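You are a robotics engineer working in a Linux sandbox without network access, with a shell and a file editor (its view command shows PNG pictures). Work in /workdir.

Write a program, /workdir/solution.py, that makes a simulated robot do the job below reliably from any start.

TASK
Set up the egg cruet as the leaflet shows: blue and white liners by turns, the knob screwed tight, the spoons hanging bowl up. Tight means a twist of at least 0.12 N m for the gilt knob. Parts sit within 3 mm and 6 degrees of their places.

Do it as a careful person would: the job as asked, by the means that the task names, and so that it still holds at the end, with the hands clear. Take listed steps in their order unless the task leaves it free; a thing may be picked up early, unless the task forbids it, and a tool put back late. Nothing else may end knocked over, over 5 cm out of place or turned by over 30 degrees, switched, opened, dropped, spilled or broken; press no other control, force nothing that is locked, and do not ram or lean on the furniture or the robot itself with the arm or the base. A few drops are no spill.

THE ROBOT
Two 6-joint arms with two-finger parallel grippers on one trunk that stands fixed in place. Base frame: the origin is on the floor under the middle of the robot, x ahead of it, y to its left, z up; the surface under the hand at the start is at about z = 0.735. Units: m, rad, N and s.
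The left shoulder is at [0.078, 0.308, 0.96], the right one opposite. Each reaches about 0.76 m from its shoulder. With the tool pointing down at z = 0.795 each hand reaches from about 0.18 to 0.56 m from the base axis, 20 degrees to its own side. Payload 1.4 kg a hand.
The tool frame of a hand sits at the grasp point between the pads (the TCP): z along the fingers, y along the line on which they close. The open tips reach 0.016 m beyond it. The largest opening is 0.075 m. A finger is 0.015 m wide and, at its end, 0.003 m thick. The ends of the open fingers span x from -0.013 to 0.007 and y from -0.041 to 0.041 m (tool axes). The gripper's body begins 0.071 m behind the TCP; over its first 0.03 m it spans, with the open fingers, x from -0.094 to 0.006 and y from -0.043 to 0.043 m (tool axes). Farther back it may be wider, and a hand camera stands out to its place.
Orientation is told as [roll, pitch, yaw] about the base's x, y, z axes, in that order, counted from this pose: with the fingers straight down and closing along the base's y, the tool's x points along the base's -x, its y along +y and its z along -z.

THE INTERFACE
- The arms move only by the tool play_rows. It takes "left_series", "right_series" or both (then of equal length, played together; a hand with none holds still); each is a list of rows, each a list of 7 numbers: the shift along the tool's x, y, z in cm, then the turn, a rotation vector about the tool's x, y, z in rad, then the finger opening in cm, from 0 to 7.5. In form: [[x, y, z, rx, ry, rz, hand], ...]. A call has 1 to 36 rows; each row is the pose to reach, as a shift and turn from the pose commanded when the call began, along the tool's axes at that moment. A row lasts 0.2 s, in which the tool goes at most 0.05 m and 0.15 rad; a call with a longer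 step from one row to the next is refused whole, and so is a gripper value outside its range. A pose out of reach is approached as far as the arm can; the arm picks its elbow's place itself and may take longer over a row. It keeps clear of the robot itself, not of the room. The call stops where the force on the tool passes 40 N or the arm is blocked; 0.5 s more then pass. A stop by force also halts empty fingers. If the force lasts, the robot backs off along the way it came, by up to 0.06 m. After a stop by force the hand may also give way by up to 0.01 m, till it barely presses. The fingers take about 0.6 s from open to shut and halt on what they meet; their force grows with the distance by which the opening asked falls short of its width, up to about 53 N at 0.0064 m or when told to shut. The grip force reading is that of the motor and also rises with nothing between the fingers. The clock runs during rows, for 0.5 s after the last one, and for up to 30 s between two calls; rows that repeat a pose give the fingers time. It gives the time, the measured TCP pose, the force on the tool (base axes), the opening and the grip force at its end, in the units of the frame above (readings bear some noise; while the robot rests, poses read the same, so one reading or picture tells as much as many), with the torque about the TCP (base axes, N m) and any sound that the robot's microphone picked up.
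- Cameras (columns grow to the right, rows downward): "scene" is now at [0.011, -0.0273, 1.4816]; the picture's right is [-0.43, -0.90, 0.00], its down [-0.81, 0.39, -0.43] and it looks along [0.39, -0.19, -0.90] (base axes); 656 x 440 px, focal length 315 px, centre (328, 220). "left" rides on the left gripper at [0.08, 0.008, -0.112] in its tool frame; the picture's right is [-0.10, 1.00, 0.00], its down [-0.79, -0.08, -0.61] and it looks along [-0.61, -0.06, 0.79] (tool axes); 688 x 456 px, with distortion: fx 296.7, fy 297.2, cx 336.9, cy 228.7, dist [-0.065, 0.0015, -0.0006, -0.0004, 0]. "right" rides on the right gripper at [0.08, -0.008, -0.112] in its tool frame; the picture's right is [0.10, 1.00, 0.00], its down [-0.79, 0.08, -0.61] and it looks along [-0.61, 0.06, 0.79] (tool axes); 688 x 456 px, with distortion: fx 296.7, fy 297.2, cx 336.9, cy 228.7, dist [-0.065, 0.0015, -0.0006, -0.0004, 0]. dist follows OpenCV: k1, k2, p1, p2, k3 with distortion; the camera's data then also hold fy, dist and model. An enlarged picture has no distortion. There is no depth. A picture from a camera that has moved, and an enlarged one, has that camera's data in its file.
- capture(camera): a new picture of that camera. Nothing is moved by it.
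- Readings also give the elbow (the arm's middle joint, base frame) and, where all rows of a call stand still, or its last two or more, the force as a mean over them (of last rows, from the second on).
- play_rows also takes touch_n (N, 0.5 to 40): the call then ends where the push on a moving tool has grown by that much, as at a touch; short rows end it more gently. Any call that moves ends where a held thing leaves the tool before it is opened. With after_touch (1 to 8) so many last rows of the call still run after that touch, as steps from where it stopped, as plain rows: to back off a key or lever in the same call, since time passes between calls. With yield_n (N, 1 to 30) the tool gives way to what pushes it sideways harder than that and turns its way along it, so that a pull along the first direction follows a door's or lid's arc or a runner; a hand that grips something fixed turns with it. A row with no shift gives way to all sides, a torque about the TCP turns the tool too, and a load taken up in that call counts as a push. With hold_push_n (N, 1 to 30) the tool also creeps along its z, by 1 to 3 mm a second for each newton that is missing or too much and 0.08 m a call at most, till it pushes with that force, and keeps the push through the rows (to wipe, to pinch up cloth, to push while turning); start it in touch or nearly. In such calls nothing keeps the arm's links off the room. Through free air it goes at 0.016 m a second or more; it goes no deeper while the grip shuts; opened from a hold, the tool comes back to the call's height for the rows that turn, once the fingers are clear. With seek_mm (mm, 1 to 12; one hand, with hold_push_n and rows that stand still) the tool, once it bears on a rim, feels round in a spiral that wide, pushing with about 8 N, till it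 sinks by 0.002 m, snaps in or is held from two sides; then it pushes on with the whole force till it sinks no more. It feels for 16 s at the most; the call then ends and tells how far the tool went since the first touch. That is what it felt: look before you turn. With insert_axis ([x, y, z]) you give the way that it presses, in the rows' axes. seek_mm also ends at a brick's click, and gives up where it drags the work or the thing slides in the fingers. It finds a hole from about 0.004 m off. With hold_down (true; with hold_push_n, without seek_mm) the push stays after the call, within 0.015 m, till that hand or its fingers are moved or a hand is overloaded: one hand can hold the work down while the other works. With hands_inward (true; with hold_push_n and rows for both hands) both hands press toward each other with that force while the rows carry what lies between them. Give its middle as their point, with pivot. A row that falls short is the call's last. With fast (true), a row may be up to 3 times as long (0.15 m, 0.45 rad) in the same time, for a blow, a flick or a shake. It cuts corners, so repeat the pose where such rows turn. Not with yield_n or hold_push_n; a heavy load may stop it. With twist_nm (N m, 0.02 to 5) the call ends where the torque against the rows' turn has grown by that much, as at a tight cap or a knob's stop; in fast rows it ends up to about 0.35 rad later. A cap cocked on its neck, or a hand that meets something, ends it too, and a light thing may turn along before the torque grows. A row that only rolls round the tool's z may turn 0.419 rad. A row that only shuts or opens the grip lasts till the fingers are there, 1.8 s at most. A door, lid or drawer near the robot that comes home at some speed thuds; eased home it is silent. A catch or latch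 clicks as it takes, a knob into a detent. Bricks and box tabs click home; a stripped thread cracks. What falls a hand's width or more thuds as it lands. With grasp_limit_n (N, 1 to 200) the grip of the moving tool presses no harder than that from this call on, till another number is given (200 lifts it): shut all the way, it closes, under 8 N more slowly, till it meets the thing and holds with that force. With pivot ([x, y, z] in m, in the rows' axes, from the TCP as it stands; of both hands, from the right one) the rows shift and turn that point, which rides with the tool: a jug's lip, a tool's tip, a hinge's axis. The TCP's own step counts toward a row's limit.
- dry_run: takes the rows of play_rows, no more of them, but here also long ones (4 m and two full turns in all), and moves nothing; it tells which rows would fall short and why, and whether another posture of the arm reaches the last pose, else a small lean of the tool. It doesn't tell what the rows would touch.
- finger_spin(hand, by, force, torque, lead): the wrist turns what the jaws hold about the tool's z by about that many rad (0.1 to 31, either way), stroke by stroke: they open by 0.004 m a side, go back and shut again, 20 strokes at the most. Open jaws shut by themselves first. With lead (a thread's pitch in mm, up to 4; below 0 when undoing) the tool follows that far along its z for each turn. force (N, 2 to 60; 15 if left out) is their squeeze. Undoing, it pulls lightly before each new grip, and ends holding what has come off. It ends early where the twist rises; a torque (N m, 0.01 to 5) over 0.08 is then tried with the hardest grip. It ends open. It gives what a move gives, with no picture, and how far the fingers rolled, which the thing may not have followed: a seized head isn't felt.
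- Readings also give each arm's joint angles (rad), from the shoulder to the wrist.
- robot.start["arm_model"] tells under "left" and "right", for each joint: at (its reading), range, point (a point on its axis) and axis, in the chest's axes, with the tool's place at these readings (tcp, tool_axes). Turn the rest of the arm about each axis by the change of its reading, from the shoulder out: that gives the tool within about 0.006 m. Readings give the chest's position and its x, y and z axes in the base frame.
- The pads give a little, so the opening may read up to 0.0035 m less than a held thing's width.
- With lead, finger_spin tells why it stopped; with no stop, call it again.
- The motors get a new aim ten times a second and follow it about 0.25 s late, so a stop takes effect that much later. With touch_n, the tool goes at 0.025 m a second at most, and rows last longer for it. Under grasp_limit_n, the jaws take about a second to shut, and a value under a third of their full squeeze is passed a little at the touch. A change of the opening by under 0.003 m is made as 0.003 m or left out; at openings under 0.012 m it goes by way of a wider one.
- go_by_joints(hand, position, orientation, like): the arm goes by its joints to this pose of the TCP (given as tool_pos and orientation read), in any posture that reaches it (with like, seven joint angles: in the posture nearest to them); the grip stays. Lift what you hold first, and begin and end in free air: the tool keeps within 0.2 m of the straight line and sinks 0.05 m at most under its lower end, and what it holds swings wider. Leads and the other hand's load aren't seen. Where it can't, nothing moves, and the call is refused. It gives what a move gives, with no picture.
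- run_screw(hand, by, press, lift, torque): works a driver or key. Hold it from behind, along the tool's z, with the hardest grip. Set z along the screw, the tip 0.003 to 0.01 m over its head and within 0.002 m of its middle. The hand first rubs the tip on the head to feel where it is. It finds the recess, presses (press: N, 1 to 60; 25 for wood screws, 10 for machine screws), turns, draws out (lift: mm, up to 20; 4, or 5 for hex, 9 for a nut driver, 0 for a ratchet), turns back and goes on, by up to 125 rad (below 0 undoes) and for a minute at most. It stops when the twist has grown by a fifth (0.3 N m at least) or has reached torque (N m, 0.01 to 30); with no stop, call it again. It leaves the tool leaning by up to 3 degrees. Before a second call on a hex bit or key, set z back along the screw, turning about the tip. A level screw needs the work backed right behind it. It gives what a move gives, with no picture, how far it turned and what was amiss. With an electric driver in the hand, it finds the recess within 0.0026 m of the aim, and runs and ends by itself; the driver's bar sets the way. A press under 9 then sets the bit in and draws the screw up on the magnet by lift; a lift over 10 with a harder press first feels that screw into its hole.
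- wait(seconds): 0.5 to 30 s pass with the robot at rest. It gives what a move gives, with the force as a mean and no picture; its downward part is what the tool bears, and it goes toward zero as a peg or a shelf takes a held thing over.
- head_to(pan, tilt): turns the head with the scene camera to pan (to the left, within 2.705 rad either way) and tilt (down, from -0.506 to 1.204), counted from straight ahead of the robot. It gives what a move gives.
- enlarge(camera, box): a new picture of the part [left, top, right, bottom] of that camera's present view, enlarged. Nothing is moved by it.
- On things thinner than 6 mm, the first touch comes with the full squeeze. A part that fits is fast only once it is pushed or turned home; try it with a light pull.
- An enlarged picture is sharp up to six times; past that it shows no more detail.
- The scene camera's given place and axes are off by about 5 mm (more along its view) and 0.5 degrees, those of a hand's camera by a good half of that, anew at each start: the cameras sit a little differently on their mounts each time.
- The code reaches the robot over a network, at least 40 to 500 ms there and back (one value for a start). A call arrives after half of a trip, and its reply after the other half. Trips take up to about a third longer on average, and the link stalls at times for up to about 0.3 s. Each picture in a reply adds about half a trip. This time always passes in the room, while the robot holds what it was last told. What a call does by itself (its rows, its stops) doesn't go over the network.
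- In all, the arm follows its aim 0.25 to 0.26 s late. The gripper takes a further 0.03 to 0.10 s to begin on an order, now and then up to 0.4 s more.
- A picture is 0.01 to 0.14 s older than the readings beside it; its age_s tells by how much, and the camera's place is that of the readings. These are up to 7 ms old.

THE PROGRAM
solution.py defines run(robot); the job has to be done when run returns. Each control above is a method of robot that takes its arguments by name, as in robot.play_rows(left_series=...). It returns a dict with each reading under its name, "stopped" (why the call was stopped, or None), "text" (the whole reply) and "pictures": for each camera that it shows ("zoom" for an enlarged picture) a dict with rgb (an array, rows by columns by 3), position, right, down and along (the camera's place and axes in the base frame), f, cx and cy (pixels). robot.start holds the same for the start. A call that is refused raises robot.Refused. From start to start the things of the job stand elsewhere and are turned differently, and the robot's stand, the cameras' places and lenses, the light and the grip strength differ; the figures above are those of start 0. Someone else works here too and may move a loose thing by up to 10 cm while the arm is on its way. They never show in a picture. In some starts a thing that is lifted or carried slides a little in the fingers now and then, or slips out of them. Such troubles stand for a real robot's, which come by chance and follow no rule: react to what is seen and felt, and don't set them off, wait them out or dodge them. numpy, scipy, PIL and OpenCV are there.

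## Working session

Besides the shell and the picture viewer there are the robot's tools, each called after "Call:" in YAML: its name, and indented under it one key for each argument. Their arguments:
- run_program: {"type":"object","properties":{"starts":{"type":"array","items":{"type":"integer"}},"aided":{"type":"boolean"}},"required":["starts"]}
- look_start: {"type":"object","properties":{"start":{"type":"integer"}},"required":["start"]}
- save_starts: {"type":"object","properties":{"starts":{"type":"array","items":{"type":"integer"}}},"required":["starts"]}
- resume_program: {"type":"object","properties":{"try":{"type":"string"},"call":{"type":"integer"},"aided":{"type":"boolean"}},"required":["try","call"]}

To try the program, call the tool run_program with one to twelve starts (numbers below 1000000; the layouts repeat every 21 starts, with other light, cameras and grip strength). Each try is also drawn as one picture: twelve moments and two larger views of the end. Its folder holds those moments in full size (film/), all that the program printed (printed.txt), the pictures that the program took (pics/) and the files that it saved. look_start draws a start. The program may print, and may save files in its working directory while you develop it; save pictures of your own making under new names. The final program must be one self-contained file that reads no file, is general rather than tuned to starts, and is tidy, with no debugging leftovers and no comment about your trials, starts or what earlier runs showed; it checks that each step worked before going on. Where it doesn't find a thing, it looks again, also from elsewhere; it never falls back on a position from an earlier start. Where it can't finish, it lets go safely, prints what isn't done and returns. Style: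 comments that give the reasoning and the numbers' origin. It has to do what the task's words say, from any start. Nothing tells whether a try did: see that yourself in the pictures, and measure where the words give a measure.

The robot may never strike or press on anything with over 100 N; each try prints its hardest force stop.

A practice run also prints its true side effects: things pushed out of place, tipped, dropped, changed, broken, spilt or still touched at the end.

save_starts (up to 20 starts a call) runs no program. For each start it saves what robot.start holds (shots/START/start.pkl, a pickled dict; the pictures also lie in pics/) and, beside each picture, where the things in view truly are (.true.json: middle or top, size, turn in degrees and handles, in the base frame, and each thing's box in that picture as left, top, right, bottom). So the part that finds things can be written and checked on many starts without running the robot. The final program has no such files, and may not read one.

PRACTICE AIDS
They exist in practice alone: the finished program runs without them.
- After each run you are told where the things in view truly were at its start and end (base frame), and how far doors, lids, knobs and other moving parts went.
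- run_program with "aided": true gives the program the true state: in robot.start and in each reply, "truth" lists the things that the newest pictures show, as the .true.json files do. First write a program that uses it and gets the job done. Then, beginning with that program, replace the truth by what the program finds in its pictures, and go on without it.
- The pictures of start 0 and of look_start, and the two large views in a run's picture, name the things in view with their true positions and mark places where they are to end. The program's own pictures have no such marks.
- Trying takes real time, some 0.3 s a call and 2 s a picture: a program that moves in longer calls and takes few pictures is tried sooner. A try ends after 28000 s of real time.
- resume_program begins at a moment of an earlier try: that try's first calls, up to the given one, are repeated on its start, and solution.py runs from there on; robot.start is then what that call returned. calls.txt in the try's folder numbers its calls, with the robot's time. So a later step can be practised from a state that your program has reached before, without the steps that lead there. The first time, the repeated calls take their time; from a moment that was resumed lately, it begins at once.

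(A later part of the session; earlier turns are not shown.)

```bash
cd /workdir; wc -l src/*.py; cat src/a_core.py src/b_shapes.py
```

```text
   172 src/a_core.py
   245 src/b_shapes.py
   275 src/c_vision.py
   345 src/d_survey.py
   245 src/e_arm.py
   208 src/f_plan.py
   497 src/g_job.py
   105 src/z_dev.py
     3 src/z_exp.py
  2095 total
from collections import Counter, namedtuple
from contextlib import suppress
from functools import cache, cached_property
from itertools import product

import cv2
import numpy as np
from scipy.optimize import least_squares, linear_sum_assignment
from scipy.spatial import ConvexHull, cKDTree
from scipy.spatial.transform import Rotation

MM = 1e-3
DEG = np.pi / 180
UP = np.array([0.0, 0.0, 1.0])
FINGERS_DOWN = np.diag([-1.0, 1.0, -1.0])  # the tool's axes at orientation [0, 0, 0]


class Trouble(Exception):
    """A step did not work out; the text says what was seen or felt."""


class NotFound(Trouble):
    """A part that is needed has not been seen anywhere."""


# ---------------------------------------------------------------- poses (4 x 4 matrices)

def pose(position=(0, 0, 0), rotation=np.eye(3)):
    T = np.eye(4)
    T[:3, :3], T[:3, 3] = rotation, position
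    return T


def turn(rotvec):
    return Rotation.from_rotvec(np.array(rotvec, float)).as_matrix()


def rotvec(R):
    return Rotation.from_matrix(np.array(R)).as_rotvec()


def inv(T):
    return np.linalg.inv(T)


def carry(T, points):
    """The points of a frame, told in the frame that T is told in."""
    return np.asarray(points) @ T[:3, :3].T + T[:3, 3]


def shifted(T, shift):
    return pose(T[:3, 3] + shift, T[:3, :3])


def nudged(T, change):
    """T after a shift change[:3] and a turn change[3:] about its own origin, in outer axes."""
    return pose(T[:3, 3] + change[:3], turn(change[3:]) @ T[:3, :3])


def swung(T, point, rotvec_):
    """T turned about an axis through the point, in outer axes."""
    return pose(point, turn(rotvec_)) @ shifted(T, -point)


def difference(A, B):
    """The change by which nudged(B, change) is A."""
    return np.r_[A[:3, 3] - B[:3, 3], rotvec(A[:3, :3] @ B[:3, :3].T)]


def tilt_of(T):
    return float(np.arccos(np.clip(T[2, 2], -1, 1)))


def yaw_of(T):
    return float(np.arctan2(T[1, 0], T[0, 0]))


def wrap(angle, period=2 * np.pi):
    return (angle + period / 2) % period - period / 2


def leaning(yaw, pitch):
    """Tool axes that close level, face along yaw and point that way by pitch."""
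    return turn(yaw * UP) @ turn([0, -pitch, 0]) @ FINGERS_DOWN


def aligned(T, like):
    """T turned about its own axis to the turn that `like` has."""
    return T @ spun(yaw_of(inv(T) @ like))[0]


def polar(radius, angle, z=0.0):
    return np.stack(np.broadcast_arrays(radius * np.cos(angle), radius * np.sin(angle), z), -1)


def flat(vector):
    return np.linalg.norm(np.asarray(vector)[..., :2], axis=-1)


def unit(vector):
    return vector / np.linalg.norm(vector, axis=-1, keepdims=True)


def spun(angles):
    """Poses turned about z by each of the angles."""
    T = np.tile(np.eye(4), (np.size(angles), 1, 1))
    T[:, :3, :3] = turn(np.outer(angles, UP))
    return T


def angle_about(axis, u, v):
    """The turn about the axis that brings u into line with v."""
    return np.arctan2(np.cross(u, v) @ axis, np.sum(u * v, -1) - (u @ axis) * (v @ axis))


# ---------------------------------------------------------------- the arm's kinematics

class Chain:
    """One arm as robot.start["arm_model"] gives it; works on many postures at once. The joints are
    a swivel, three parallel hinges, a side hinge and a roll whose axis meets that of the last."""

    JOINTS = [0, 1, 3, 4, 5, 6]  # the third of the seven listed joints does not move

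    def __init__(self, start, side, offsets=0.0, footing=np.eye(4)):
        model = start["arm_model"][side]
        chest = footing @ pose(start["chest position"], np.array(start["chest axes"]).T)
        self.zero = np.array(model["at"])[self.JOINTS] - offsets
        self.low, self.high = np.array(model["range"])[self.JOINTS].T
        self.points = carry(chest, np.array(model["point"])[self.JOINTS])
        axes = np.array(model["axis"])[self.JOINTS] @ chest[:3, :3].T
        self.axes = axes / np.linalg.norm(axes, axis=1, keepdims=True)
        self.tool = chest @ pose(model["tcp"], turn(rotvec(np.array(model["tool_axes"]).T)))

    def forward(self, q):
        q = np.atleast_2d(q)
        T = np.tile(np.eye(4), (len(q), 1, 1))
        for axis, point, angle in zip(self.axes, self.points, (q - self.zero).T):
            joint = np.tile(np.eye(4), (len(q), 1, 1))
            joint[:, :3, :3] = turn(angle[:, None] * axis)
            joint[:, :3, 3] = point - joint[:, :3, :3] @ point
            T = T @ joint
        return T @ self.tool

    def inverse(self, goals):
        """The elbow-up posture for each goal, or the nearest one that the joints allow, and the
        reserve (m) to the end of reach or of a joint's range (below 0: the goal is missed)."""
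        swivel, hinge, _, _, side, roll = self.axes
        base, shoulder, elbow, wrist, on_side, on_roll = self.points
        centre = on_roll + roll * ((on_side - on_roll) @ roll)
        motion = np.reshape(goals, (-1, 4, 4)) @ inv(self.tool)
        moved = motion[:, :3, :3] @ centre + motion[:, :3, 3]
        q0 = angle_about(swivel, np.cross(hinge, UP), moved - base)
        back = turn(-q0[:, None] * swivel)
        R, moved = back @ motion[:, :3, :3], (back @ (moved - base)[..., None])[..., 0] + base
        # Only the side hinge can take the roll axis out of the plane of the three hinges.
        way = np.sign(np.cross(side, roll) @ hinge)
        q4 = way * (np.arcsin(np.clip(R @ roll @ hinge, -1, 1)) - np.arcsin(roll @ hinge))
        bent = turn(q4[:, None] * side)
        pitch = angle_about(hinge, bent @ roll, R @ roll)
        q5 = angle_about(roll, hinge @ R, hinge @ bent)
        span = moved - turn(pitch[:, None] * hinge) @ (centre - wrist) - shoulder
        upper, lower = (np.linalg.norm(np.cross(v, hinge)) for v in (elbow - shoulder, wrist - elbow))
        distance = np.linalg.norm(np.cross(span, hinge), axis=1)
        longest = upper + lower - 4 * MM  # the joints get too quick where the arm is straight
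        cosine = (np.minimum(distance, longest) ** 2 - upper ** 2 - lower ** 2) / (2 * upper * lower)
        bend = np.arccos(np.clip(cosine, -1, 1)) - angle_about(hinge, elbow - shoulder, wrist - elbow)
        q1 = angle_about(hinge, elbow - shoulder + turn(bend[:, None] * hinge) @ (wrist - elbow), span)
        q = self.zero + np.c_[q0, q1, bend, pitch - q1 - bend, q4, q5]
        q = wrap(q - (self.low + self.high) / 2) + (self.low + self.high) / 2
        to_stop = np.minimum(q - self.low, self.high - q).min(1) - 0.02
        reserve = np.minimum(longest - distance, 0.15 * to_stop)  # 0.15 m: about the hand's length
        return np.clip(q, self.low + 0.02, self.high - 0.02), reserve


# ---------------------------------------------------------------- solids that shapes are made of

PLAIN, GILT, DARK = range(3)  # an edge is any change of colour, the end of gilt or the end of black


def along(a, b, spacing):
    """The middles of equal stretches from a to b, none longer than spacing."""
    count = int(np.ceil(np.linalg.norm(b - a) / spacing))
    return a + (np.arange(count)[:, None] + 0.5) / count * (b - a)


class Lathe:
    """A turned solid. Its section is listed as (r, z) in mm, from the axis round the outside and
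    back. Pictures show the circles of the corners `rims`, the sides of the faces `flanks`, and the
    corners `contours` where they are on the silhouette. Gilt solids show their whole silhouette."""

    CELL = 0.2 * MM

    def __init__(self, section, rims=(), flanks=(), contours=None, tint=PLAIN):
        self.section, self.tint = np.array(section, float) * MM, tint
        run = np.diff(self.section, axis=0)
        self.normals = run[:, ::-1] * [1, -1] / np.linalg.norm(run, axis=1, keepdims=True)
        self.rims, self.flanks = rims, range(len(run)) if tint == GILT else flanks
        self.contours = contours or range(1, len(run) if tint == GILT else 0)
        self.low, self.high = self.section[:, 1].min(), self.section[:, 1].max()
        self.radius = self.section[:, 0].max()
        cells = np.round((self.section - [0, self.low]) / self.CELL).astype(np.int32)
        self.filled = cv2.fillPoly(np.zeros(cells.max(0)[::-1] + 2, np.uint8), [cells], 1)

    def surface(self, spacing):
        rings = np.vstack([along(a, b, spacing) for a, b in zip(self.section, self.section[1:])]
                          + [self.section])
        return np.vstack([polar(r, np.linspace(0, 2 * np.pi, int(7 * r / spacing) + 2), z)
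                          for r, z in rings])

    def edges(self, eye, spacing):
        """Points on the edges seen from eye, the edges' directions and the outward normals."""
        bearing, found = np.arctan2(eye[1], eye[0]), [np.zeros((0, 9))]
        for i in (*self.rims, *self.contours):
            (r, z), faces = self.section[i], self.normals[[i - 1, i % len(self.normals)]]
            count = int(np.clip(2 * np.pi * r / spacing, 16, 160))
            angle = bearing + np.arange(count) * 2 * np.pi / count
            if i in self.contours:  # on the silhouette one face is turned to the eye, one away
                front = [np.sum(polar(a, angle, b) * (eye - polar(r, angle, z)), 1) > 0
                         for a, b in faces]
                angle = angle[front[0] != front[1]]
            out = faces.sum(0) / np.linalg.norm(faces.sum(0))
            found.append(np.c_[polar(r, angle, z), polar(1, angle + np.pi / 2),
                               polar(out[0], angle, out[1])])
        for i in self.flanks:
            a, b = self.normals[i]
            r, z = along(*self.section[i:i + 2], spacing).T
            cosine = (a * r + b * (z - eye[2])) / (a * flat(eye) + 1e-12)  # where sight grazes
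            r, z, cosine = (v[np.abs(cosine) < 0.97] for v in (r, z, cosine))
            for angle in (bearing + np.arccos(cosine), bearing - np.arccos(cosine)):
                found.append(np.c_[polar(r, angle, z), polar(-b, angle, a), polar(a, angle, b)])
        return np.split(np.vstack(found), 3, axis=1)

    def hides(self, points, eye):
        ray = eye - points
        with np.errstate(all="ignore"):  # the stretch of each ray inside the bounding cylinder
            ends = (np.array([[self.low], [self.high]]) - points[:, 2]) / ray[:, 2]
            middle = -np.sum(points[:, :2] * ray[:, :2], 1) / flat(ray) ** 2
            half = np.sqrt(middle ** 2 + (self.radius ** 2 - flat(points) ** 2) / flat(ray) ** 2)
            first = np.maximum(np.maximum(ends.min(0), middle - half), 0)
            last = np.minimum(np.minimum(ends.max(0), middle + half), 1)
        hidden = first < last
        steps = np.linspace(first[hidden], last[hidden], 40, axis=1)[..., None]
        inside = points[hidden, None] + steps * ray[hidden, None]
        hidden[hidden] = self.filled[np.round((inside[..., 2] - self.low) / self.CELL).astype(int),
                                     np.round(flat(inside) / self.CELL).astype(int)].any(1)
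        return hidden


class Block:
    """A convex solid round the given corners (mm). Pictures show the `lines`: (from, to, outward)."""

    def __init__(self, corners, lines=(), tint=PLAIN):
        self.corners, self.tint = np.array(corners, float) * MM, tint
        self.hull = ConvexHull(self.corners)
        self.lines = np.reshape(lines, (-1, 3, 3)) * [[MM], [MM], [1]]

    def surface(self, spacing):
        points = [self.corners]
        for a, b, c in self.corners[self.hull.simplices]:
            count = int(max(map(np.linalg.norm, (b - a, c - a, c - b))) / spacing) + 1
            i, j = np.tril_indices(count + 1)
            points.append(a + (np.outer(i, b - a) + np.outer(j, c - b)) / count)
        return np.vstack(points)

    def edges(self, eye, spacing):
        found = [np.r_[point, b - a, out] for a, b, out in self.lines
                 for point in along(a, b, spacing)]
        return np.split(np.reshape(found, (-1, 9)), 3, axis=1)

    def hides(self, points, eye):
        normals, offsets = self.hull.equations[:, :3], self.hull.equations[:, 3]
        rise = (eye - points) @ normals.T + 1e-12
        crossing = -(points @ normals.T + offsets) / rise
        first = np.where(rise < 0, crossing, 0).max(1, initial=0)
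        return first < np.where(rise > 0, crossing, 1).min(1, initial=1)


def box(xs, ys, zs):
    return [(x, y, z) for x in xs for y in ys for z in zs]


class Shape:
    """Solids, each with the (possibly stretching) transform that puts it in the shape's frame.
    grain: how far the true outline may stray from theirs."""

    def __init__(self, name, pieces, grain=0.4 * MM):
        self.name, self.grain = name, grain
        self.pieces = [p if isinstance(p, tuple) else (p, np.eye(4)) for p in pieces]

    @cached_property
    def cloud(self):
        return self.surface(1.5 * MM)

    @cached_property
    def middle(self):
        return self.cloud.mean(0)

    def surface(self, spacing):
        points = np.vstack([carry(T, solid.surface(spacing)) for solid, T in self.pieces])
        return points[np.unique(np.round(points / (0.7 * spacing)), axis=0, return_index=True)[1]]

    def at(self, T):
        return [(solid, T @ place) for solid, place in self.pieces]


# ---------------------------------------------------------------- the things of the job
# All sizes are in mm, measured on pictures from several sides and rounded. Each thing's frame has
# its origin in the middle of its foot and z up its axis; the stand's origin is on top of its plate.

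MAT, TABLE = -16 * MM, -24 * MM  # their heights, from the top of the plate
PEG_PLACES = [pose(polar(78 * MM, (30 + 60 * k) * DEG)) for k in range(6)]
HOLE_PLACES = list(spun(np.arange(6) * 60 * DEG) @ pose([-40 * MM, 0, 0]))  # x points inward

PLATE = Lathe([(0, -16), (110.5, -16), (110.5, -8), (104, 1.2), (101, 0), (0, 0)], rims=[3])
POST = Lathe([(0, 0), (20, 0), (19, 3), (7, 13), (10, 35), (7, 72), (13, 83), (13, 85), (7, 85),
              (7, 91), (3, 91), (3, 101), (0, 101)])
PEG = Lathe([(0, 2), (3.5, 2), (3.5, 10.5), (2.5, 12), (0, 12)], contours=[2, 3], tint=GILT)
STAND = Shape("stand", [PLATE, POST] + [(PEG, place) for place in PEG_PLACES])

CUP = Shape("cup", [Lathe(
    [(0, 0), (18.2, 0), (18.2, 1.6), (10.5, 6), (7.5, 12), (7.5, 16.5), (13, 19), (18, 23),
     (21.6, 28), (21.6, 40.5), (22.6, 41.5), (22.6, 42.8), (19.4, 42.8), (19, 28), (0, 24)],
    rims=[2, 11, 12], flanks=[8])])
LINER = Lathe([(0, 0), (17.2, 1.3), (17.9, 20.6), (20, 24.8), (20.6, 34.8), (18.2, 34.8), (16, 4),
               (0, 3)], rims=[1, 4, 5], flanks=[1, 2, 3])
BLUE_LINER, WHITE_LINER = Shape("blue liner", [LINER]), Shape("white liner", [LINER])

DISC = Lathe([(0, 0), (50, 0.9), (49.8, 5), (14, 5), (14, 18.8), (8.4, 18.8), (8.4, 6), (0, 6)],
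             rims=[1, 2, 4, 5])
HOLE = Lathe([(0, 4), (3.4, 4), (3.4, 5), (0, 5)], rims=[2])
RING_DISC, RING_HOLES = Shape("ring", [DISC]), Shape("ring", [(HOLE, place) for place in HOLE_PLACES])
RING = Shape("ring", RING_DISC.pieces + RING_HOLES.pieces)

BORE = Lathe([(0, 0), (3.4, 0), (3.4, 0.5), (0, 0.5)], rims=[1])
DOME = [(11.4, 17.9), (13.1, 21.3), (13.1, 32.6), (10.8, 36.6), (6.1, 39.1), (0, 40.7)]
KNOB = Shape("knob", [BORE, Lathe([(0, 0), (7, 0), (7.6, 0.9), (7.6, 13.9), *DOME], tint=GILT)],
             grain=0.9 * MM)  # it is fluted
# On the post the knob's stem stands before its own mirror image, so only the head has an outline.
KNOB_HEAD = Shape("knob", [Lathe([(0, 17.9), *DOME], tint=GILT)], KNOB.grain)

# The tip mirrors whatever lies behind it, so the outline is that of the stem and the collar.
HANDLE = Lathe([(0, 0), (2.4, 3.6), (2.4, 7.6), (2.15, 12), (2.15, 72), (6.25, 72), (6.25, 74),
                (2.55, 77.2), (2.55, 80.6), (0, 80.6)], rims=[6, 7], flanks=[1, 2, 3], contours=[5])
BOWL = Lathe([(0, 0), (3.9, 0.5), (7.2, 1.6), (9.4, 2.8), (11, 3.9), (11, 4.5), (0, 4.5)], tint=GILT)
SPOON = Shape("spoon", [HANDLE, (BOWL, pose(np.array([2.2, 0, 95.3]) * MM,  # a dish drawn out long
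                                            [[0, 0, -1], [0, 1, 0], [1.43, 0, 0]]))])


def border(corners):
    """The sides of a flat face as lines of a Block."""
    corners = np.array(corners, float)
    return [(a, b, a + b - 2 * corners.mean(0)) for a, b in zip(corners, np.roll(corners, 1, 0))]


SLOT_PLACES = [pose([0, (k - 2.5) * 50 * MM, 0]) for k in range(6)]
RACK = Shape("rack", [Block(
    box((-14, 14), (-139, 139), (0, 46)),
    border([(-14, -139, 46), (-14, 139, 46), (14, 139, 46), (14, -139, 46)])
    + [((-14, -139, 0), (-14, 139, 0), (-1, 0, 0))])]
    + [(HOLE, shifted(place, 41 * MM * UP)) for place in SLOT_PLACES])
FULL_RACK = Shape("rack", RACK.pieces + [piece for slot in SLOT_PLACES for piece in SPOON.at(slot)])
LEAFLET = Shape("leaflet", [(Block(
    box((0, 3), (-214, 214), (0, 303)),
    border([(0, -214, 0), (0, 214, 0), (0, 214, 303), (0, -214, 303)])),
    pose(rotation=turn([0, 40 * DEG, 0])))])

# The leaflet's steps, in its order. A seat is a pose on the stand and the depth over which the part
# slides onto it. The knob's seat is where its thread starts.
Seat = namedtuple("Seat", "shape place entry")
STEPS = [
    [Seat(CUP, place, 12 * MM) for place in PEG_PLACES],
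    [Seat((BLUE_LINER, WHITE_LINER)[k % 2], shifted(place, 24 * MM * UP), 19 * MM)
     for k, place in enumerate(PEG_PLACES)],
    [Seat(RING, pose(85 * MM * UP), 16 * MM)],
    [Seat(KNOB, pose(97 * MM * UP), 5 * MM)],
    [Seat(SPOON, shifted(place, 18 * MM * UP), 72 * MM) for place in HOLE_PLACES],
]
SEATS = sum(STEPS, [])
KIT = Counter(seat.shape for seat in SEATS)


# ---------------------------------------------------------------- the hand, in its tool frame

def finger(way):
    """One finger (way: 1 or -1 along y) with the jaws shut; its lines are the outline that the
    hand's camera sees round the tip."""
    corners = [(x, way * y, z) for z, back, thick in ((16, -5, 3), (0, -17, 5), (-12, -26, 7))
               for x in (back, 7) for y in (0, thick)]
    lines = [((3.6, 0, 14.9), (-5.5, 0, 14.4), (0, -1, 0)), ((-5.5, 0, 14.4), (-24.7, 0, -10), (0, -1, 0)),
             ((5, 0.3, 16.7), (5, 2.3, 16.7), (0, 0, 1)), ((7, 2.4, 13), (7, 6.2, -8), (0, 1, 0))]
    root = [(x, way * y, z) for z, back, thick in ((-12, -26, 7), (-58, -82, 30))
            for x in (back, 6) for y in (0, thick)]
    return Block(corners), Block(root), Block(box((0, 1), (0, 1), (-90, -91)), np.array(lines) * [1, way, 1], DARK)


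FINGERS = {way: finger(way) for way in (1, -1)}
PALM = [Block(box((-94, 6), (-52, 52), (-100, -60))),
        (Lathe([(0, -260), (42, -260), (42, -190), (31, -170), (31, -100), (0, -100)]),
         pose([-44 * MM, 0, 0])),  # the gripper's motor and the wrist, round the roll axis
        Block(box((-15, 70), (-18, 18), (-138, -112))),  # the camera's bracket
        Block(box((62, 114), (-30, 30), (-146, -100)))]  # the camera, on either hand


@cache
def hand_shape(millimetres):
    """The hand with its jaws open by so many mm."""
    return Shape("hand", PALM + [(block, pose([0, way * millimetres * MM / 2, 0]))
                                 for way in FINGERS for block in FINGERS[way][:2]])


def finger_lines(opening):
    return Shape("fingers", [(FINGERS[way][2], pose([0, way * opening / 2, 0])) for way in FINGERS])


# The robot's own deck and the foot of an arm, in the base frame.
DECK = Shape("deck", [Block(box((-100, 165), (-420, 420), (850, 860)))]
             + [(Lathe([(0, 860), (48, 860), (48, 1000), (0, 1000)]), pose([0.06, y, 0])) for y in (0.3, -0.3)])
```

```bash
cd /workdir; cat src/c_vision.py
```

```text
# ---------------------------------------------------------------- finding shapes in pictures

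def camera_of(picture):
    axes = np.c_[picture["right"], picture["down"], picture["along"]]
    return pose(picture["position"], turn(rotvec(axes)))


class View:
    """A picture without distortion and the pose of its camera (x right, y down, z along)."""

    BINS = 16  # directions of an edge that the coarse search tells apart

    def __init__(self, picture, camera):
        self.camera, self.f = camera, picture["f"]
        self.centre = np.array([picture["cx"], picture["cy"]]) - 0.5
        self.size = np.array(picture["rgb"].shape[1::-1])
        rgb = cv2.GaussianBlur(picture["rgb"].astype(np.float32), (0, 0), 0.8)
        r, g, b = cv2.split(rgb)
        # Gilt swallows blue, whatever it mirrors; so does wood, but that is redder.
        gilt = np.maximum(0.55 * (g - b - 0.7 * np.maximum(r - g, 0)) / (g + b + 20), -0.02)
        self.layers = np.dstack([rgb, cv2.GaussianBlur(gilt, (0, 0), 0.8)])
        self.maps = {}

    def pixels(self, points):
        seen = carry(inv(self.camera), points)
        return self.centre + self.f * seen[..., :2] / np.maximum(seen[..., 2:], 0.01)

    def pixels_per_metre(self, point):
        return self.f / max(carry(inv(self.camera), point)[2], 0.01)

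    def on_level(self, pixels, z):
        """Where the pixels' rays meet the level z."""
        slopes = (np.atleast_2d(pixels) - self.centre) / self.f
        rays = np.c_[slopes, np.ones(len(slopes))] @ self.camera[:3, :3].T
        return self.camera[:3, 3] + rays * (z - self.camera[2, 3]) / rays[:, 2:]

    def colours(self, pixels):
        return cv2.remap(self.layers, np.float32(pixels), None, cv2.INTER_LINEAR,
                         borderMode=cv2.BORDER_REPLICATE)

    @staticmethod
    def strength(change, brightness, tint):
        """How clear an edge is, from the layers' change over two pixels outward. The factors
        make a faint but sure edge of either kind come out near 0.1."""
        if tint == GILT:
            return -4.5 * change[..., 3]
        size = np.sqrt(np.einsum("...i,...i", change[..., :3], change[..., :3]) / 3)
        if tint == DARK:
            size = size * (change[..., :3].max(-1) > 0)
        return size / (brightness + 20)

    def edge_map(self, tint, slack):
        """For each direction and pixel: is there such an edge within `slack` pixels? Speckle and
        glitter have edges everywhere, so half of the neighbourhood's mean is taken off."""
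        if (tint, slack) not in self.maps:
            dx, dy = (cv2.Sobel(self.layers, -1, *order, scale=0.25) for order in ((1, 0), (0, 1)))
            brightness = cv2.blur(self.layers[..., 1], (9, 9))
            count = self.BINS // 2 if tint == PLAIN else self.BINS
            raw = [self.strength(np.float32(np.cos(a)) * dx + np.float32(np.sin(a)) * dy,
                                 brightness, tint)
                   for a in np.arange(count) * 2 * np.pi / self.BINS]
            maps = []
            for k, across in enumerate(raw):
                clear = np.maximum(across - np.abs(raw[(k + self.BINS // 4) % count]), 0)
                clear = cv2.dilate(clear / (clear + 0.1), np.ones((2 * slack + 1,) * 2))
                maps.append(clear - 0.5 * cv2.blur(clear, (8 * slack + 9,) * 2))
            self.maps[tint, slack] = np.array(maps)
        return self.maps[tint, slack]

    def nearest_edges(self, pixels, normals, tints, reach):
        """Searches `reach` pixels either way along each normal. Gives the distance to the best
        edge there, near ones being preferred, and its strength."""
        step = max(0.5, reach / 16)
        offsets = np.arange(-np.ceil(reach / step) - 1, np.ceil(reach / step) + 2) * step
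        line, wide = pixels[:, None] + offsets[:, None] * normals[:, None], max(1, step)
        outer, inner = (self.colours(line + s * wide * normals[:, None]) for s in (1, -1))
        brightness = outer[..., :3].mean((1, 2))[:, None]
        edge = np.zeros(line.shape[:2])
        for tint in np.unique(tints):
            rows = tints == tint
            edge[rows] = self.strength((outer - inner)[rows], brightness[rows], tint)
        before, here, after = edge[:, :-2], edge[:, 1:-1], edge[:, 2:]
        peaks = np.where((here > before) & (here >= after), np.maximum(here, 0), 0)
        best = np.argmax(peaks / (peaks + 0.2) * np.exp(-0.7 * (offsets[1:-1] / reach) ** 2), 1)
        before, here, after, peaks = (v[np.arange(len(best)), best]
                                      for v in (before, here, after, peaks))
        between = 0.5 * (before - after) / np.minimum(before - 2 * here + after, -1e-9)
        return offsets[1:-1][best] + step * np.clip(between, -0.5, 0.5), peaks

    def outline(self, shape, T, others=(), spacing=2.0 * MM):
        """The shape's edge points that are in sight (in its own frame), their outward normals in
        the picture, and their tints. `others` are (solid, pose) pairs that may hide them."""
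        eye, found = self.camera[:3, 3], []
        for solid, place in shape.at(T):
            points, runs, outs = solid.edges(carry(inv(place), eye), spacing)
            outs = outs @ inv(place)[:3, :3]
            found.append(np.c_[carry(place, points), runs @ place[:3, :3].T,
                               outs / np.linalg.norm(outs, axis=1, keepdims=True),
                               np.full(len(points), solid.tint)])
        found = np.vstack(found)
        pixels = self.pixels(found[:, :3])
        found = found[np.all((pixels > 3) & (pixels < self.size - 4), axis=1)]
        lifted = found[:, :3] + 0.7 * MM * found[:, 6:9]  # off the surface, or it would hide itself
        found = found[~self.covered(lifted, shape.at(T) + list(others))]
        points, runs, outs, tints = np.split(found, [3, 6, 9], axis=1)
        pixels = self.pixels(points)
        normals = (self.pixels(points + 1e-4 * runs) - pixels)[:, ::-1] * [1, -1]
        normals /= np.linalg.norm(normals, axis=1, keepdims=True) + 1e-12
        normals[np.sum(normals * (self.pixels(points + 1e-4 * outs) - pixels), 1) < 0] *= -1
        return carry(inv(T), points), normals, tints[:, 0].astype(int)

    def covered(self, points, others):
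        """Which of the points are hidden by any of the (solid, pose) pairs."""
        hidden = np.zeros(len(points), bool)
        for solid, place in others:
            hidden |= solid.hides(carry(inv(place), points), carry(inv(place), self.camera[:3, 3]))
        return hidden

    def gilt_cover(self, points):
        """The area that the points cover on gilt, less that which they cover elsewhere."""
        cell = 2 * MM * self.pixels_per_metre(points.mean(0))
        cells = np.unique(np.round(self.pixels(points) / cell), axis=0)
        return np.sign(self.colours(cells[None] * cell)[0, :, 3] - 0.06).sum() * (cell / self.f) ** 2

    def scan(self, shape, T, shifts, stride, others=()):
        """A coarse score for the shape at T moved by each of the shifts, which lie stride apart."""
        points, normals, tints = self.outline(shape, T, others, spacing=4 * MM)
        if len(points) < 8:
            return np.zeros(len(shifts))
        chosen = np.unique(np.linspace(0, len(points) - 1, 120).astype(int))
        points, normals, tints = points[chosen], normals[chosen], tints[chosen]
        seen = (np.float32(carry(inv(self.camera) @ T, points)).T[:, None]
                + np.float32(shifts @ self.camera[:3, :3]).T[..., None])
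        column, row = (np.clip(seen[i] / seen[2] * np.float32(self.f) + np.float32(self.centre[i])
                               + 0.5, 0, self.size[i] - 1).astype(np.int32) for i in (0, 1))
        bins = np.round(np.arctan2(*normals.T[::-1]) * self.BINS / (2 * np.pi)).astype(int)
        slack = 2 ** int(np.log2(max(0.6 * stride * self.pixels_per_metre(T[:3, 3]), 1)))
        total = 0
        for tint in np.unique(tints):
            maps, own = self.edge_map(tint, slack), tints == tint
            total = total + maps[bins[own] % len(maps), row[:, own], column[:, own]].sum(1)
        return total / len(points)


Match = namedtuple("Match", "pose score doubt")  # score: 0 to 1; doubt: the pose's covariance


def doubt(shift, tilt, axes=np.eye(3), lever=np.zeros(3)):
    """The covariance of a pose from its spreads along and about the given axes. The turns are
    about a point from which `lever` leads to the pose's origin."""
    spread = np.kron(np.eye(2), axes) * np.r_[np.broadcast_to(shift, 3), np.broadcast_to(tilt, 3)]
    spread[:3] += np.cross(spread[3:].T, lever).T
    return spread @ spread.T


def fit(sights, shape, T, reach, expected, spread):
    """Moves the shape from T till its edges lie on those in the pictures. `sights` are pairs of a
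    view and the solids that may hide the shape in it. The search starts `reach` (m) wide and
    narrows; what the pictures leave open is settled by the expected pose and its covariance."""
    prior, rounds = inv(spread), max(0, int(np.ceil(np.log(reach / shape.grain) / np.log(1.5))))
    for round_, reach in enumerate(reach / 1.5 ** np.minimum(np.arange(rounds + 2), rounds)):
        if round_ % 3 == 0:
            outlines = [view.outline(shape, T, others) for view, others in sights]
        slopes, gaps, weights, widths, scores = [], [], [], [], []
        for (view, _), (points, normals, tints) in zip(sights, outlines):
            if len(points) < 8:
                continue
            points = carry(T, points)
            pixels, seen = view.pixels(points), carry(inv(view.camera), points)
            width = max(1.5, reach * view.f / seen[:, 2].mean())
            gap, strength = view.nearest_edges(pixels, normals, tints, width)
            push = np.c_[normals, -np.sum(normals * seen[:, :2], 1) / seen[:, 2]]
            push = (push * view.f / seen[:, 2:]) @ view.camera[:3, :3].T
            slopes.append(np.c_[push, np.cross(points - T[:3, 3], push)])
            gaps.append(gap)
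            weights.append(strength ** 2 / (strength ** 2 + 0.06 ** 2))
            widths.append(np.full(len(gap), 0.4 * width))
            scores.append(weights[-1] * (np.abs(gap) < 0.7 * width))
        if not slopes:
            return Match(T, 0.0, spread)
        slope, gap, weight, width = map(np.concatenate, (slopes, gaps, weights, widths))
        change, off = np.zeros(6), difference(expected, T)
        for _ in range(3):  # neighbouring points err alike, so each counts as a quarter only
            trust = 0.25 * weight / (width ** 2 + (gap - slope @ change) ** 2)
            normal = slope.T @ (slope * trust[:, None]) + prior
            change = np.linalg.solve(normal, slope.T @ (trust * gap) + prior @ off)
        T = nudged(T, change)
    scores = np.concatenate(scores)  # a handful of points may match anything
    return Match(T, float(scores.sum() / max(len(scores), 30)), inv(normal))


def peaks_of(places, scores, count, apart):
    """The indices of the best scores whose places are at least `apart` from each other."""
    chosen, scores = [], np.array(scores, float)
    while len(chosen) < count and scores.max() > 0:
        chosen.append(int(np.argmax(scores)))
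        scores[np.linalg.norm(places - places[chosen[-1]], axis=1) < apart] = 0
    return chosen


def lattice(stride, *half_widths):
    axes = [np.arange(-int(half / stride), int(half / stride) + 1) * stride for half in half_widths]
    return np.stack(np.meshgrid(*axes), -1).reshape(-1, len(axes))


def locate_from(sights, shape, guesses, window, spread, tries=3):
    """The best match of the shape near any of the guessed poses; window holds the half widths of
    the search along x, y and z."""
    stride = max(1.5 * MM, max(window) / 20)
    shifts = lattice(stride, *window)
    scores = [sum(view.scan(shape, T, shifts, stride, others) for view, others in sights) for T in guesses]
    best = Match(guesses[0], 0.0, spread)
    starts = [(row[k], shifted(T, shifts[k])) for T, row in zip(guesses, scores)
              for k in peaks_of(shifts, row, tries, 2.5 * stride)]
    for _, T in sorted(starts, key=lambda start: -start[0])[:tries]:
        best = max(best, fit(sights, shape, T, 1.5 * stride, T, spread), key=lambda match: match.score)
    return best


def locate(view, shape, guesses, window, spread, others=(), tries=3):
    return locate_from([(view, others)], shape, guesses, window, spread, tries)


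def locate_knob(sights, T):
    """Finds the knob's round head within 3 cm of where T has it, and then tries all ways that the stem
    may point from there. One picture would not tell toward from away."""
    head = locate_from(sights, KNOB_HEAD, [T], (0.03, 0.03, 0.02), doubt(0.01, 0.01)).pose
    ways = [pose(carry(head, KNOB_HEAD.middle), turn(heading * UP) @ turn([0, tilt, 0])) @ pose(-KNOB_HEAD.middle)
            for tilt in np.arange(0, 181, 15) * DEG
            for heading in np.linspace(-np.pi, np.pi, 2 + int(24 * np.sin(tilt)))[1:]]
    ways.sort(key=lambda way: -sum(view.gilt_cover(carry(way, KNOB.cloud)) for view, _ in sights))
    return locate_from(sights, KNOB, ways[:3], [3 * MM] * 3, doubt(3 * MM, 0.1))


def locate_part(view, shape, guesses, window, spread, others=(), tries=3):
    """As locate, with a second search for what a first one may miss: the turn of the ring's small holes."""
    match = locate(view, shape, guesses, window, spread, others, tries)
    if shape is not RING:
        return match
    guesses = match.pose @ spun(np.arange(-30, 30, 3) * DEG)
    return max(match, locate(view, shape, guesses, [3 * MM] * 3, spread, others, tries),
               key=lambda option: option.score)


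def fit_across(first, second, shape, T, spread):
    """One picture tells little of a thing's distance and of its lean along the line of sight. A second
    one from the side is searched for just these two. Then the thing is fitted to both."""
    middle = carry(T, shape.middle)
    ray = unit(middle - first[0].camera[:3, 3])
    shifts = lattice(0.5 * MM, 20 * MM, 2 * MM) @ [ray, T[:3, 2]]
    leans = [swung(T, middle, a * DEG * unit(np.cross(ray, T[:3, 2]))) for a in range(-40, 41)]
    scores = np.array([second[0].scan(shape, lean, shifts, 0.5 * MM, second[1]) for lean in leans])
    i, j = np.unravel_index(np.argmax(scores), scores.shape)
    T = shifted(leans[i], shifts[j])
    return fit([first, second], shape, T, 0.8 * MM, T, spread)._replace(score=scores.max())


def mosaic(pictures):
    """Joins enlargements of one view. Their borders fade into each other and so make no edges."""
    f = min(p["f"] for p in pictures)
    corners = np.array([(np.array([[0, 0], p["rgb"].shape[1::-1]]) - [p["cx"], p["cy"]]) * f / p["f"]
                        for p in pictures])
    centre = -corners[:, 0].min(0)
    size = tuple(np.ceil(corners[:, 1].max(0) + centre).astype(int))
    total = 0
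    for p, (corner, _) in zip(pictures, corners):
        rows, columns = (np.minimum(np.arange(n), np.arange(n)[::-1]) + 1e-2 for n in p["rgb"].shape[:2])
        weight = np.float32(np.outer(rows, columns))[..., None]
        scale = f / p["f"]
        place = np.c_[scale * np.eye(2), corner + centre + 0.5 * scale - 0.5]
        total = total + cv2.warpAffine(np.dstack([p["rgb"] * weight, weight]), place, size)
    return dict(pictures[0], rgb=total[..., :3] / (total[..., 3:] + 1e-9), f=f,
                cx=centre[0], cy=centre[1])
```

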